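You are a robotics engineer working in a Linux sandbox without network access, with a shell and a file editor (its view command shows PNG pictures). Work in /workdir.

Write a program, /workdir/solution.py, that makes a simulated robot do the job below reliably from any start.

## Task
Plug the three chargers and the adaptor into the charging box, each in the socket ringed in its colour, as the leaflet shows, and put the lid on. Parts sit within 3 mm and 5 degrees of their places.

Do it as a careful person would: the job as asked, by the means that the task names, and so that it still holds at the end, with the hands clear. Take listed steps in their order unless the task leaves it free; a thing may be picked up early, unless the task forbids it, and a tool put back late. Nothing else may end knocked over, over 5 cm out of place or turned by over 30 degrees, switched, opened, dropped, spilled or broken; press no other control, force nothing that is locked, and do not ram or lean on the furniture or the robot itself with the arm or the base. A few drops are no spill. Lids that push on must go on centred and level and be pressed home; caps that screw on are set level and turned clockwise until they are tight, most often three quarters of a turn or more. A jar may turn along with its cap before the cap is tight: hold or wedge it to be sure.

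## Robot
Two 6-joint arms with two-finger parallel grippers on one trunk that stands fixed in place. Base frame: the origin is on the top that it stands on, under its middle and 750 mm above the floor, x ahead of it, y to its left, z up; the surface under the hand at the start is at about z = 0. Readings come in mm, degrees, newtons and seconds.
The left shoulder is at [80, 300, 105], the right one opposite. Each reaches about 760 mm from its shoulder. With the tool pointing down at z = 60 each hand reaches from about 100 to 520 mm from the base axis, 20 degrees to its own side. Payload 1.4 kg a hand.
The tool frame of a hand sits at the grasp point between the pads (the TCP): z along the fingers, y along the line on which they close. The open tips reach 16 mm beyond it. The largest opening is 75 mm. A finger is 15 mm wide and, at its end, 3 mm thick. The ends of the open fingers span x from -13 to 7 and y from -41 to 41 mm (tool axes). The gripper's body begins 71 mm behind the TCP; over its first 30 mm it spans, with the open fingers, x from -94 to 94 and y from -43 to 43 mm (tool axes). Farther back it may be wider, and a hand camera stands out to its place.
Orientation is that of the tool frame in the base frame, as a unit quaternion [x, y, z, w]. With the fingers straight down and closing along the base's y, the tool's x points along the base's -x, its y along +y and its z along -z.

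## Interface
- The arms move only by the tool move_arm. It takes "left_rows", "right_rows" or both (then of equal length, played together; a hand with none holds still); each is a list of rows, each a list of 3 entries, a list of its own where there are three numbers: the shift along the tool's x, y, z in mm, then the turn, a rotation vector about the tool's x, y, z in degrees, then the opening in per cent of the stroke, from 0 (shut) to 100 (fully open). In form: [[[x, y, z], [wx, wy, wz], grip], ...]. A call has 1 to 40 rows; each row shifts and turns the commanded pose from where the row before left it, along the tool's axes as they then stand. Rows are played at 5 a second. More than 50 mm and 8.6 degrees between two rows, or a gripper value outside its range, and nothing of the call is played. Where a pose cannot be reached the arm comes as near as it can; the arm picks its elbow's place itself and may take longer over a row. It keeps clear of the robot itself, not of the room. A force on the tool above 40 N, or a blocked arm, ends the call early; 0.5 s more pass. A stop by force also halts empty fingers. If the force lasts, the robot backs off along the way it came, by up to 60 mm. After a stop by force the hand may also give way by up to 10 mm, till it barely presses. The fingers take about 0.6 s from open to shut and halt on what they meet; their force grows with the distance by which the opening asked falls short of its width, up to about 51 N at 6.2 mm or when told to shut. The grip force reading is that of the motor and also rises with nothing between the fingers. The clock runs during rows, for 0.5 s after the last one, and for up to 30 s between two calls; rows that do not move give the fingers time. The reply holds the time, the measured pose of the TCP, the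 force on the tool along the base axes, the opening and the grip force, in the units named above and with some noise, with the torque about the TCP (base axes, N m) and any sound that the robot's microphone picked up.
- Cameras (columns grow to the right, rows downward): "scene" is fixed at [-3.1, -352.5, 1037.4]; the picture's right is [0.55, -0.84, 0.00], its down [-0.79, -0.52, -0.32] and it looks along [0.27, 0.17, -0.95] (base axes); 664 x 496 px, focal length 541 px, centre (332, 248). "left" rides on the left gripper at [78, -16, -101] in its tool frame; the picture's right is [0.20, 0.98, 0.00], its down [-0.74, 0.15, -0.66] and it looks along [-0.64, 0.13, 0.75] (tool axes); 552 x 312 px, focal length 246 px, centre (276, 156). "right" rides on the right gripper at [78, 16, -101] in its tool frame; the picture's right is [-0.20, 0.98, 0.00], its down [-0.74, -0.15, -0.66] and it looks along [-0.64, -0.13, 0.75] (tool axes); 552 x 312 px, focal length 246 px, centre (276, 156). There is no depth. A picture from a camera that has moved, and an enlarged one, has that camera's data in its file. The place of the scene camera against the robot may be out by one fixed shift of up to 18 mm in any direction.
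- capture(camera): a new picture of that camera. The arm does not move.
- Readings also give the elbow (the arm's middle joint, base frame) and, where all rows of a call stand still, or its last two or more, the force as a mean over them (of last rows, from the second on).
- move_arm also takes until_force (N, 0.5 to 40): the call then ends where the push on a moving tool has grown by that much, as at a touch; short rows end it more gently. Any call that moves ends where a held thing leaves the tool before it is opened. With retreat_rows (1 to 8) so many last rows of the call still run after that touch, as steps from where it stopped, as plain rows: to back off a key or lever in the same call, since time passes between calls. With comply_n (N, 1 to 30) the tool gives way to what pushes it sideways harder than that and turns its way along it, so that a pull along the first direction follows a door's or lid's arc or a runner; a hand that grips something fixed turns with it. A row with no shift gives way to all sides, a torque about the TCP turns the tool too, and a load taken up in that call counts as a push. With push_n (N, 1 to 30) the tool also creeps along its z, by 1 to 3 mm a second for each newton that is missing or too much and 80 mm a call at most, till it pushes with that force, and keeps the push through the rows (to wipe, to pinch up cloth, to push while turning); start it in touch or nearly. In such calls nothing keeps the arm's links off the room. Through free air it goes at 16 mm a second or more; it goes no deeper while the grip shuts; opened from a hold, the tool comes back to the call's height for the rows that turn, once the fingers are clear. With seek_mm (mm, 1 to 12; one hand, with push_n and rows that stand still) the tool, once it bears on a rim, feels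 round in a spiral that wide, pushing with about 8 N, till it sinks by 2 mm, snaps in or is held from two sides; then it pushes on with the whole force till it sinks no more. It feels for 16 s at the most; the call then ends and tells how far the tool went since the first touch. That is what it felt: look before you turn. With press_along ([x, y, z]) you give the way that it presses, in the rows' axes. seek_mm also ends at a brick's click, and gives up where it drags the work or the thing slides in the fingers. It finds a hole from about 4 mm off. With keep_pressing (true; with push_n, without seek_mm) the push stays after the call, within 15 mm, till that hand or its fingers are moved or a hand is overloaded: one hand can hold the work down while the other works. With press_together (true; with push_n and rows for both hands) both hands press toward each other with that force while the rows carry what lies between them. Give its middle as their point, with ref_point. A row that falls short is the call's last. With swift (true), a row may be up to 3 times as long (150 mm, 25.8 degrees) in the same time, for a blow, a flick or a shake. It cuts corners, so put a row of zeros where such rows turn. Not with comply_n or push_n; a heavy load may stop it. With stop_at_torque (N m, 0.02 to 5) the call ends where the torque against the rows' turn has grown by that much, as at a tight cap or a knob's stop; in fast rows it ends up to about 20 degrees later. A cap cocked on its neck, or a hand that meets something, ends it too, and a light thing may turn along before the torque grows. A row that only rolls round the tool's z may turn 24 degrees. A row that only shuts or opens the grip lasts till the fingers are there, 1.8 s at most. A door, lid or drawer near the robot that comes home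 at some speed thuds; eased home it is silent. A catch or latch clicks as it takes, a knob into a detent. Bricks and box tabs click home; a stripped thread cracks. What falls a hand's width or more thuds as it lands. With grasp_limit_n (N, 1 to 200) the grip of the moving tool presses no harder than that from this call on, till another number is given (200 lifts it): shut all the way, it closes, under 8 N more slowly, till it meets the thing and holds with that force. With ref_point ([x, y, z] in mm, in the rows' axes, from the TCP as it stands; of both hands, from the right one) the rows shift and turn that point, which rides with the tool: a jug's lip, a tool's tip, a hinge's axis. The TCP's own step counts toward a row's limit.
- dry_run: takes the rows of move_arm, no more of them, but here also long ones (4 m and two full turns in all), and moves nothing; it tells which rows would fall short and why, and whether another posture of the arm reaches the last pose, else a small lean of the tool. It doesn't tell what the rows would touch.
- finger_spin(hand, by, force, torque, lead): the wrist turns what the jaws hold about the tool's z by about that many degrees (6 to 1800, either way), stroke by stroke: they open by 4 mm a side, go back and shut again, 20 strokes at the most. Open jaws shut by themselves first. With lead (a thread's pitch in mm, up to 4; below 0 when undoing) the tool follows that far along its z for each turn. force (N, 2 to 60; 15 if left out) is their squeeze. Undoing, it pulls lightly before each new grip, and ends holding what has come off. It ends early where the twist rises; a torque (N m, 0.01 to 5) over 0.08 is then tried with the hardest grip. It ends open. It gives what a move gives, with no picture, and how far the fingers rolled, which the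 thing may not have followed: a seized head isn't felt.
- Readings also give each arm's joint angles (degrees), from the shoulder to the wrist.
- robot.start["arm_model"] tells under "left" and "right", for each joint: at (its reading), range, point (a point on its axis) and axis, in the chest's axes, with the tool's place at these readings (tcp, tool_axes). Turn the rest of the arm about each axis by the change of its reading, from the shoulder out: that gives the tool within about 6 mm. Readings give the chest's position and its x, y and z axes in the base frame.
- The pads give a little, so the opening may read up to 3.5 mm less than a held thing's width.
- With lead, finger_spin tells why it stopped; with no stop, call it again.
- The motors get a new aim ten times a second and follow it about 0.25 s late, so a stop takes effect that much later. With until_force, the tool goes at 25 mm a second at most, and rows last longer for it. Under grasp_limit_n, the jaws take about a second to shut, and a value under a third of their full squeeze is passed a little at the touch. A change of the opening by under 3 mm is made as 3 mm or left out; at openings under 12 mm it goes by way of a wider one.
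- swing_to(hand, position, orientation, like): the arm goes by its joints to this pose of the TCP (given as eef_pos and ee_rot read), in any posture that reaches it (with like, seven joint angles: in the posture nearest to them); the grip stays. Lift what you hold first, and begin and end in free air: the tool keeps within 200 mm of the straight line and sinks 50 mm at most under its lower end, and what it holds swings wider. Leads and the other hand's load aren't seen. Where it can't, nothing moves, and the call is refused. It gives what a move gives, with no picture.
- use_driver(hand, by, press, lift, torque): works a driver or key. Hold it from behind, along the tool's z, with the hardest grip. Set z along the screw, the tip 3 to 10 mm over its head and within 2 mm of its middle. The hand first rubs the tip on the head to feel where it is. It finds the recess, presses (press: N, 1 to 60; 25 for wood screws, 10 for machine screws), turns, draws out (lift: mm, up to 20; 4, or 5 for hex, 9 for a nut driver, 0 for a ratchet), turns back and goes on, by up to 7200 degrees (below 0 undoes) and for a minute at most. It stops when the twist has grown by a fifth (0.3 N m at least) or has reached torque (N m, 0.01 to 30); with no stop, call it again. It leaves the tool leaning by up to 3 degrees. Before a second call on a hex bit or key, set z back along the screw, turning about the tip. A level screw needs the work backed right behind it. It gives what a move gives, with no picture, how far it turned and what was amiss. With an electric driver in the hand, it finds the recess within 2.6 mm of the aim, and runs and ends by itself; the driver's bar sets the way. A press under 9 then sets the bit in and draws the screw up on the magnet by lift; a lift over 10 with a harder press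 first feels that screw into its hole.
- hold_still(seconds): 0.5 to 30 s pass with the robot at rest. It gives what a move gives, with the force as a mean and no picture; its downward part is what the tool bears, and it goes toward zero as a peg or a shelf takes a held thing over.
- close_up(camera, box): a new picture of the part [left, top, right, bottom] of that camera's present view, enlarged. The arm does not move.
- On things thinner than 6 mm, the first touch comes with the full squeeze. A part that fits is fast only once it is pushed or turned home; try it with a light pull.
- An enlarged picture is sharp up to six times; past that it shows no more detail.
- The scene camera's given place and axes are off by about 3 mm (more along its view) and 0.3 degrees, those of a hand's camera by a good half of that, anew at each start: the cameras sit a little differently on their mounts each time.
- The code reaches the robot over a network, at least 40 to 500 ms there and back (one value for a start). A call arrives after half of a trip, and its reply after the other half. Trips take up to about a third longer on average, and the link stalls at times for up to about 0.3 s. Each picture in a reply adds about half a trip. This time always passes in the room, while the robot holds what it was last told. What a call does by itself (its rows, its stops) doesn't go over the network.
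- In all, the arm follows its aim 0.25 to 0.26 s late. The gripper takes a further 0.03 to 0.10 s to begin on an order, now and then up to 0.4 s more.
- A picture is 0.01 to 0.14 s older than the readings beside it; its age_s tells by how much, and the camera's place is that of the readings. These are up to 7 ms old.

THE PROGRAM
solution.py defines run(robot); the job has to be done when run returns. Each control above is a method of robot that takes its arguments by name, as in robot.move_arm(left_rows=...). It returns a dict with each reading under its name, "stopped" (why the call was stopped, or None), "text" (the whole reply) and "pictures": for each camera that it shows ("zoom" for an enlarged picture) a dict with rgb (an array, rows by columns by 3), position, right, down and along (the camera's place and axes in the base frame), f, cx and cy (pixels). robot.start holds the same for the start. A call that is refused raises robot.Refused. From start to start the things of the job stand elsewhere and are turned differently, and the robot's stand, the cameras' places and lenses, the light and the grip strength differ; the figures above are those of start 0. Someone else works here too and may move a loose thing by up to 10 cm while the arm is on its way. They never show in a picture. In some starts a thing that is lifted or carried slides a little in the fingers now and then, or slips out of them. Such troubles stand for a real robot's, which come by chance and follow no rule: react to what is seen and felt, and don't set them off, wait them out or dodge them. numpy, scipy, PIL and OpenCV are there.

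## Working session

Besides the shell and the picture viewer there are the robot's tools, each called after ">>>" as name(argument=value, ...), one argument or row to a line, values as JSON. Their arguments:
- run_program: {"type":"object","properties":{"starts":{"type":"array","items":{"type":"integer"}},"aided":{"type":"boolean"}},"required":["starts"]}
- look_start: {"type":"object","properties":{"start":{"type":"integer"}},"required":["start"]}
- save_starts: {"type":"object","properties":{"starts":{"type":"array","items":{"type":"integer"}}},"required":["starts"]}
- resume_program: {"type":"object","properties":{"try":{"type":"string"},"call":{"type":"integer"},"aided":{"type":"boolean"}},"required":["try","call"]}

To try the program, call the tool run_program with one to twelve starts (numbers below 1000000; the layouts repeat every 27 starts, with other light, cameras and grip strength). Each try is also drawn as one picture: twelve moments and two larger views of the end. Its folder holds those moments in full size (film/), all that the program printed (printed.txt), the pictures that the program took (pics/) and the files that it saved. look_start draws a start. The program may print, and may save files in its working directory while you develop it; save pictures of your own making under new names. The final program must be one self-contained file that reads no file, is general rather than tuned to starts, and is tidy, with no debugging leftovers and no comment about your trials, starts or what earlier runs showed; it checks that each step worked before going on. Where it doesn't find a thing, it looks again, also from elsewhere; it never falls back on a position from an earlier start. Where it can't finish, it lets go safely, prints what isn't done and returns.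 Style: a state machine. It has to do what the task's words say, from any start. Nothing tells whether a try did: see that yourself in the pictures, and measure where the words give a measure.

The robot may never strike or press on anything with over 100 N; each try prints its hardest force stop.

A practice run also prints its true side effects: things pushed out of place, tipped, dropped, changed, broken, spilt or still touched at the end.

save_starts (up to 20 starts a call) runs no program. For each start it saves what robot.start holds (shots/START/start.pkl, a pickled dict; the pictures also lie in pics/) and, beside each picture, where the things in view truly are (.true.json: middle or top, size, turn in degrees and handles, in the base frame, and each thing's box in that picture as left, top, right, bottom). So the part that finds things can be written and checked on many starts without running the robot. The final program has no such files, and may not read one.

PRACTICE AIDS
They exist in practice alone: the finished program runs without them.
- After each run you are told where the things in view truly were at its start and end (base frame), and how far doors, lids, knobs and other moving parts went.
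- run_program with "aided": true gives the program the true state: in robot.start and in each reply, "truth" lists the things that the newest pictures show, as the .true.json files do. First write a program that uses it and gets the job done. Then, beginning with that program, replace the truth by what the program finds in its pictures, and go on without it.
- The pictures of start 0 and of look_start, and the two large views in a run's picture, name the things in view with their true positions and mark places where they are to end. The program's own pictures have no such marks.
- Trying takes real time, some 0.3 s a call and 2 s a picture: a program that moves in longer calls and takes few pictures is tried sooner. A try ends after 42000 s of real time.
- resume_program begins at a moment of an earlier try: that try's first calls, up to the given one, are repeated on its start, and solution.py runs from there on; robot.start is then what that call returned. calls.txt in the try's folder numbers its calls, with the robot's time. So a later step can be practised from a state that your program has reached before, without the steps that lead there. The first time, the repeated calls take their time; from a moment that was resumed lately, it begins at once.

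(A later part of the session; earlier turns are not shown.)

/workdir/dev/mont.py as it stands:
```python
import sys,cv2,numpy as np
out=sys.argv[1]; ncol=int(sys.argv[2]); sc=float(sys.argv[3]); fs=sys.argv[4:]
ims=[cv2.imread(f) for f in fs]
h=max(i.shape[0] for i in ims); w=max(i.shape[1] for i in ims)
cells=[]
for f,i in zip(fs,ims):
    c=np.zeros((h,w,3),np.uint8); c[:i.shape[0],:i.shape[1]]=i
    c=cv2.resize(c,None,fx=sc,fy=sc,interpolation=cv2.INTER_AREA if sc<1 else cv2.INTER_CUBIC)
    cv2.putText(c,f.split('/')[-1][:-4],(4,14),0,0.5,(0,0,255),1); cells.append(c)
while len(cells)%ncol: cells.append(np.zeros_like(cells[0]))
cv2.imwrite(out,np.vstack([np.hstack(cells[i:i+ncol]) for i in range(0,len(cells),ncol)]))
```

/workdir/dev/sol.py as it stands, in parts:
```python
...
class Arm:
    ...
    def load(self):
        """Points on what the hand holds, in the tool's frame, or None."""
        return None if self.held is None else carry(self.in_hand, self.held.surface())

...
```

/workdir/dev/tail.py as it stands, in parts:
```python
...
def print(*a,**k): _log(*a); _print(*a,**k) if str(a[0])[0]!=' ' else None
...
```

View /workdir/view/o098c.png

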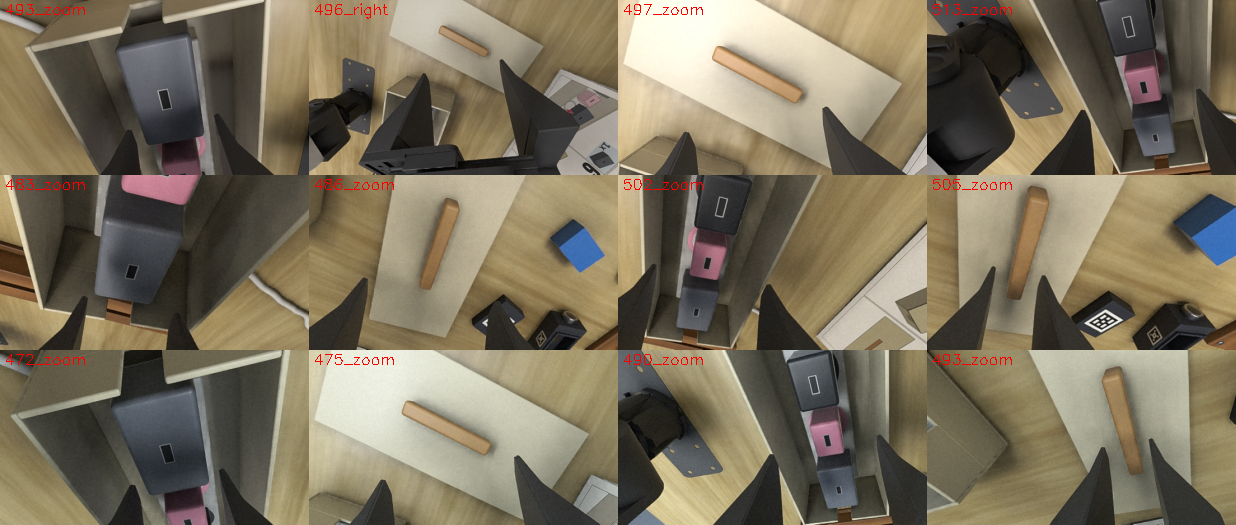

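```bash
cd /workdir && r=runs/098_start; cat > /tmp/blue.py <<'E'
import glob,json,cv2,numpy as np,os
out=[]
for n,b in ((488,(220,-232,60)),(491,(270,168,60)),(495,(270,-232,60))):
    c=[]
    for f in sorted(glob.glob(f'runs/098_start{n}/pics/*.png')):
        j=f[:-4]+'.json'
        if not os.path.exists(j): continue
        J=json.load(open(j)); d=np.array(b)-J['position']; z=d@J['along']
        if z<50: continue
        u,v=J['cx']+J['f']*(d@J['right'])/z,J['cy']+J['f']*(d@J['down'])/z
        im=cv2.imread(f); h,w=im.shape[:2]
        if 30<u<w-30 and 30<v<h-30:
            p=im[int(v)-30:int(v)+30,int(u)-30:int(u)+30].astype(int)
            if ((p[...,0]-p[...,2])>45).mean()>0.2: c.append(f)
    out+=c[-3:]
print(' '.join(out))
E
F=$(python3 /tmp/blue.py); echo $F; python3 dev/mont.py view/o098d.png 3 0.62 $F
python3 dev/mont.py view/o098e.png 4 0.56 ${r}486/pics/{411_zoom,418_scene}.png ${r}489/pics/{303_zoom,310_scene}.png ${r}493/pics/{216_scene,313_scene,625_left,637_scene}.png ${r}494/pics/{129_scene,603_scene}.png ${r}496/pics/{177_zoom,185_scene}.png ${r}497/pics/{207_scene,239_scene}.png ${r}491/pics/001_scene.png
```

```text
runs/098_start488/pics/277_zoom.png runs/098_start488/pics/501_zoom.png runs/098_start488/pics/504_zoom.png runs/098_start491/pics/295_zoom.png runs/098_start491/pics/490_zoom.png runs/098_start491/pics/494_zoom.png runs/098_start495/pics/286_zoom.png runs/098_start495/pics/479_zoom.png runs/098_start495/pics/482_zoom.png
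```

View /workdir/view/o098d.png

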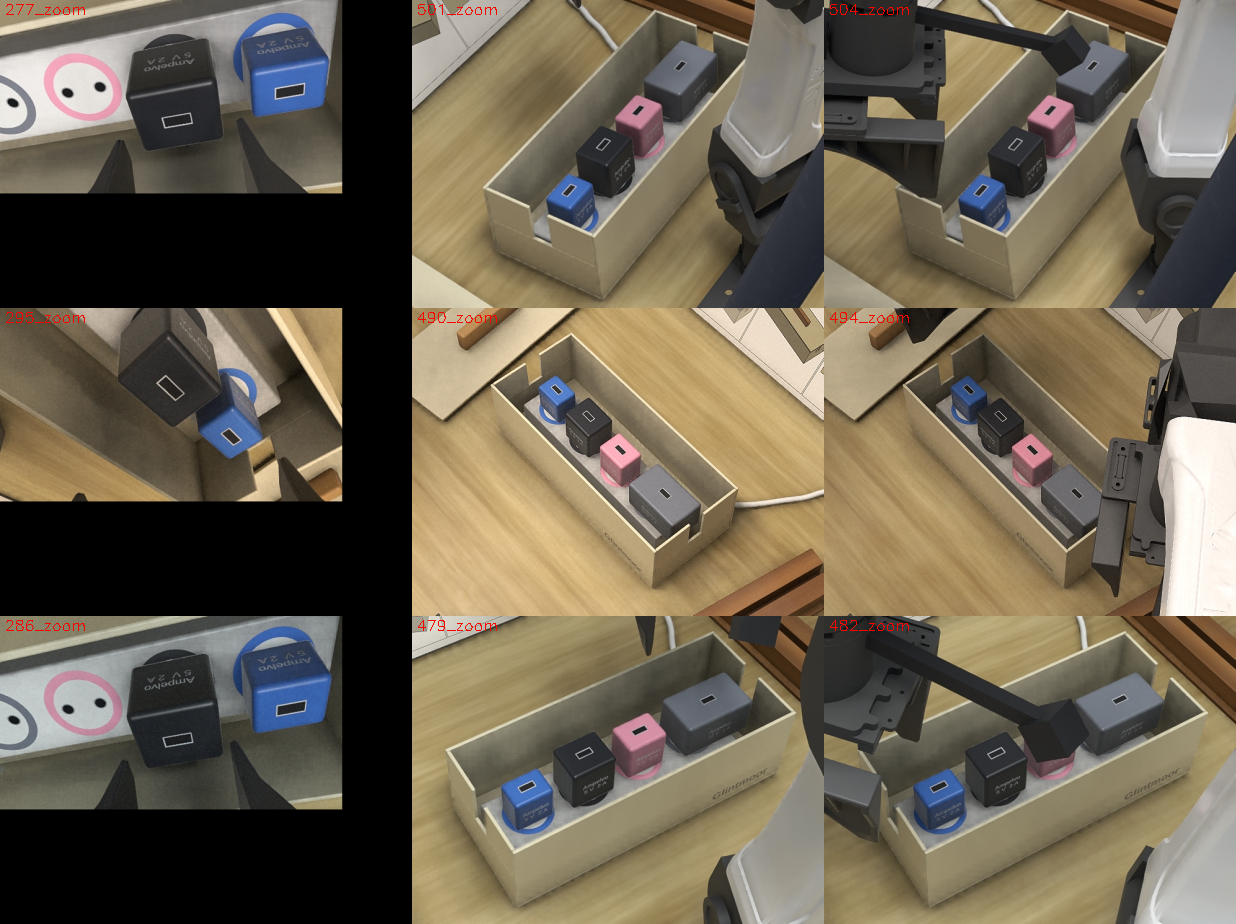

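View /workdir/view/o098e.png

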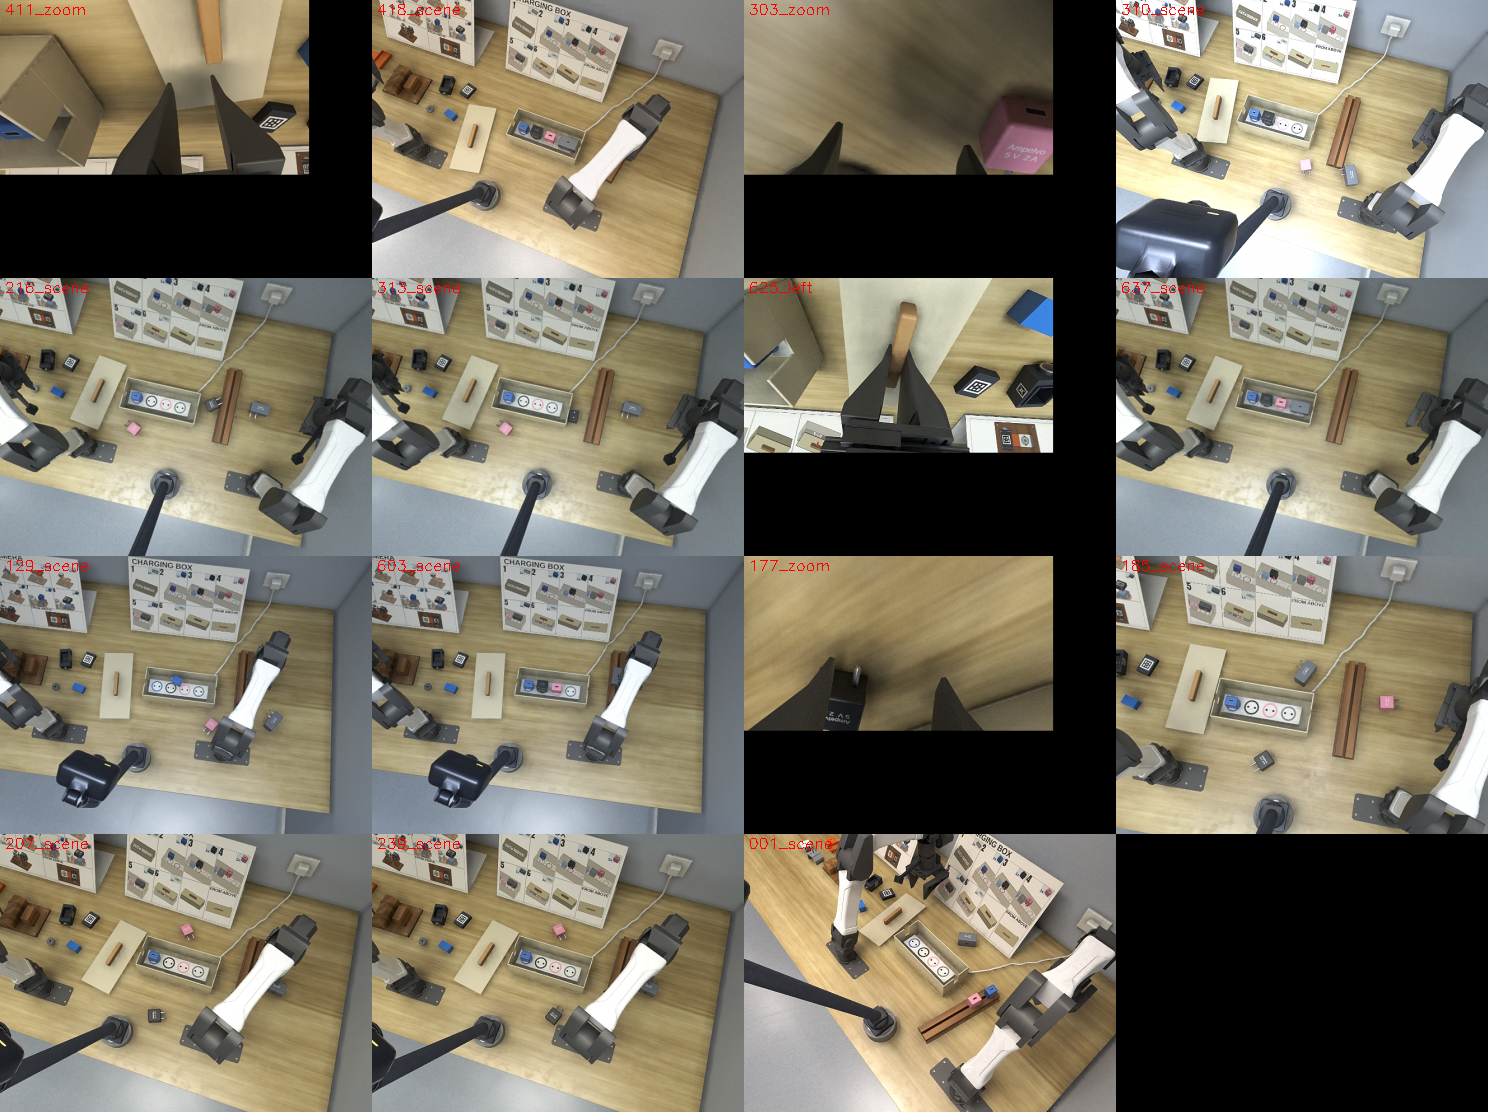

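```bash
cd /workdir && r=runs/098_start; sed -n 365,385p ${r}486/calls.txt | cut -c1-160; grep -hv -E "^[0-9]+ [0-9.]+ s [a-z_]+$" ${r}4*/calls.txt | cut -c1-140 | sed -E 's/^[0-9]+ [0-9.]+ s //' | sort | uniq -c | sort -rn | head
F=""; for s in 489:310 493:216 493:313 493:637 494:129 494:603 496:185 497:207 497:239; do IFS=: read n a <<<"$s"; F="$F $(ls ${r}$n/pics/*.png | awk -F/ -v a=$a '$NF+0<a' | tail -4 | tr '\n' ' ')"; done; set -- $F; python3 dev/mont.py view/o098f.png 4 0.55 ${@:1:20}; python3 dev/mont.py view/o098g.png 4 0.55 ${@:21}
```

```text
365 594.2 s move_arm
366 598.4 s move_arm
367 598.6 s close_up
368 600.1 s move_arm
369 601.4 s move_arm
370 602.9 s move_arm
371 604.9 s move_arm
372 606.4 s move_arm
373 611.8 s move_arm
374 611.9 s capture
375 612.7 s close_up
376 614.6 s move_arm
377 619.5 s move_arm
378 619.6 s close_up
379 619.9 s dry_run
380 621.1 s move_arm
381 625.8 s move_arm
382 625.9 s close_up
383 629.5 s move_arm
384 632.5 s move_arm
385 632.6 s close_up
```

View /workdir/view/o098f.png

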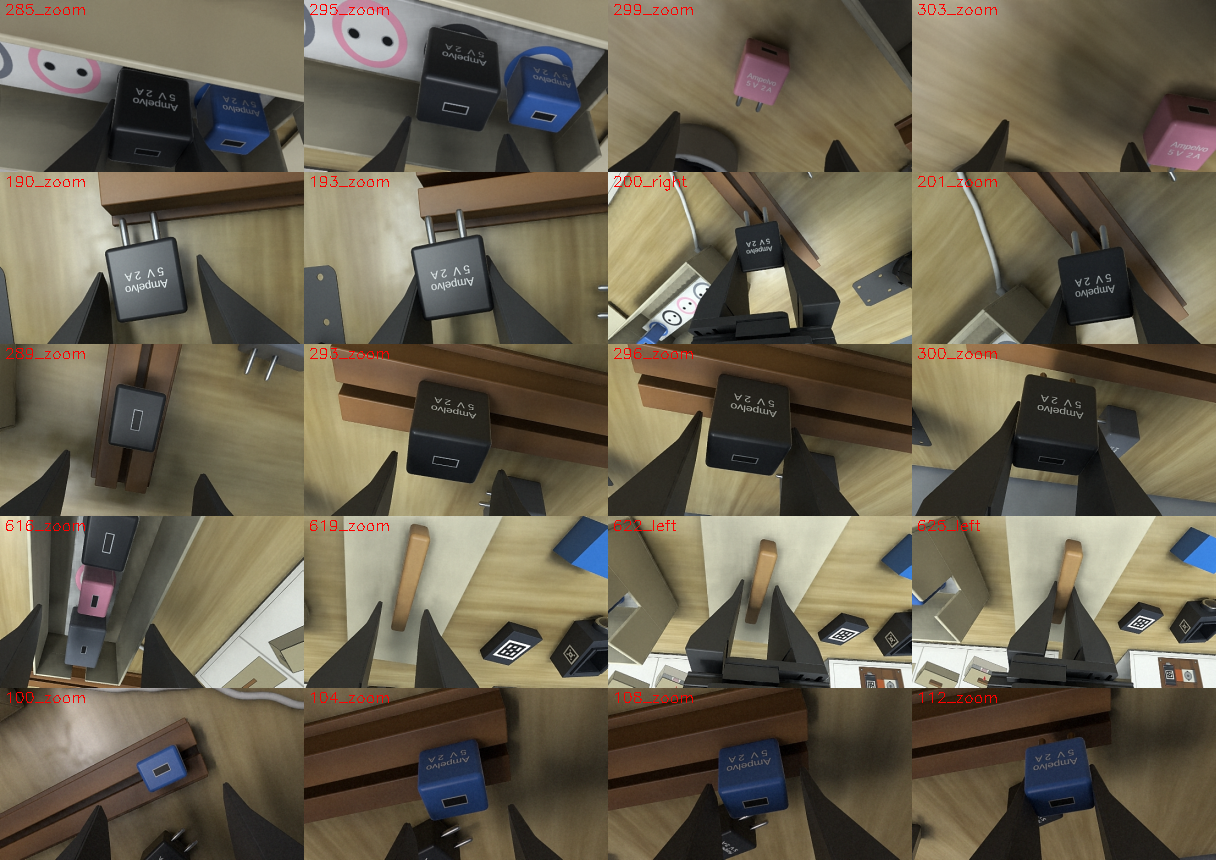

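View /workdir/view/o098g.png

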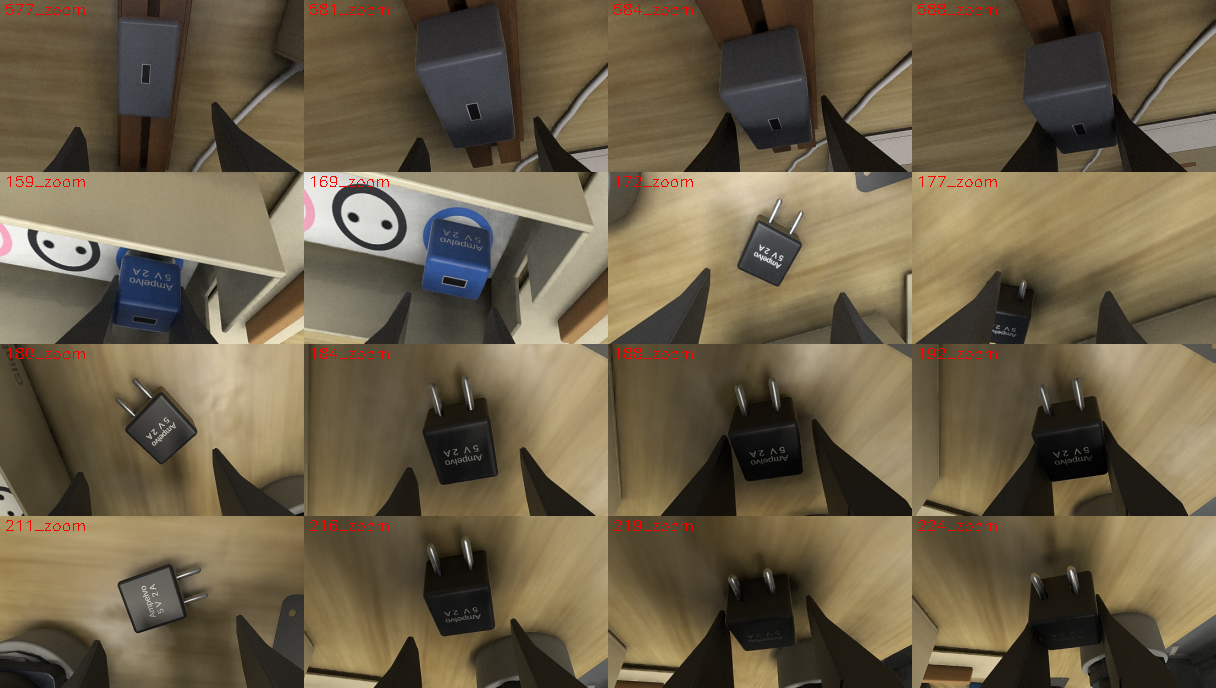

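```bash
cd /workdir && cmp solution.py dev/clean_098.py && echo "identical to the tested file"; grep -nE "^(import|from) " solution.py; grep -nEi "open\(|pickle|truth|imwrite|imread|\.save\(|np\.load|trial|debug|todo|start [0-9]|earlier (run|start)" solution.py; python3 -m pyflakes solution.py 2>&1 | head -5; sed -n 1,22p solution.py
```

```text
identical to the tested file
10:import collections
11:import itertools
12:import math
13:import re
15:import cv2
16:import numpy as np
17:from scipy import ndimage
18:from scipy.optimize import least_squares
19:from scipy.spatial import ConvexHull
20:from scipy.spatial.transform import Rotation
python3.13: No module named pyflakes
"""Plug three chargers and an adaptor into the charging box and put the lid on.

A lying plug cannot be pushed into a socket with the grasp that lifts it, so it
is stood in the slot of the charger holder and taken again from above.  The
joint readings are too coarse for the pin holes: every grasp and insertion is
aimed by fitting the things' edges in the hand camera's pictures.

Lengths are in mm, poses are 4 x 4 matrices in the base frame.
"""
import collections
import itertools
import math
import re

import cv2
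import numpy as np
from scipy import ndimage
from scipy.optimize import least_squares
from scipy.spatial import ConvexHull
from scipy.spatial.transform import Rotation
```

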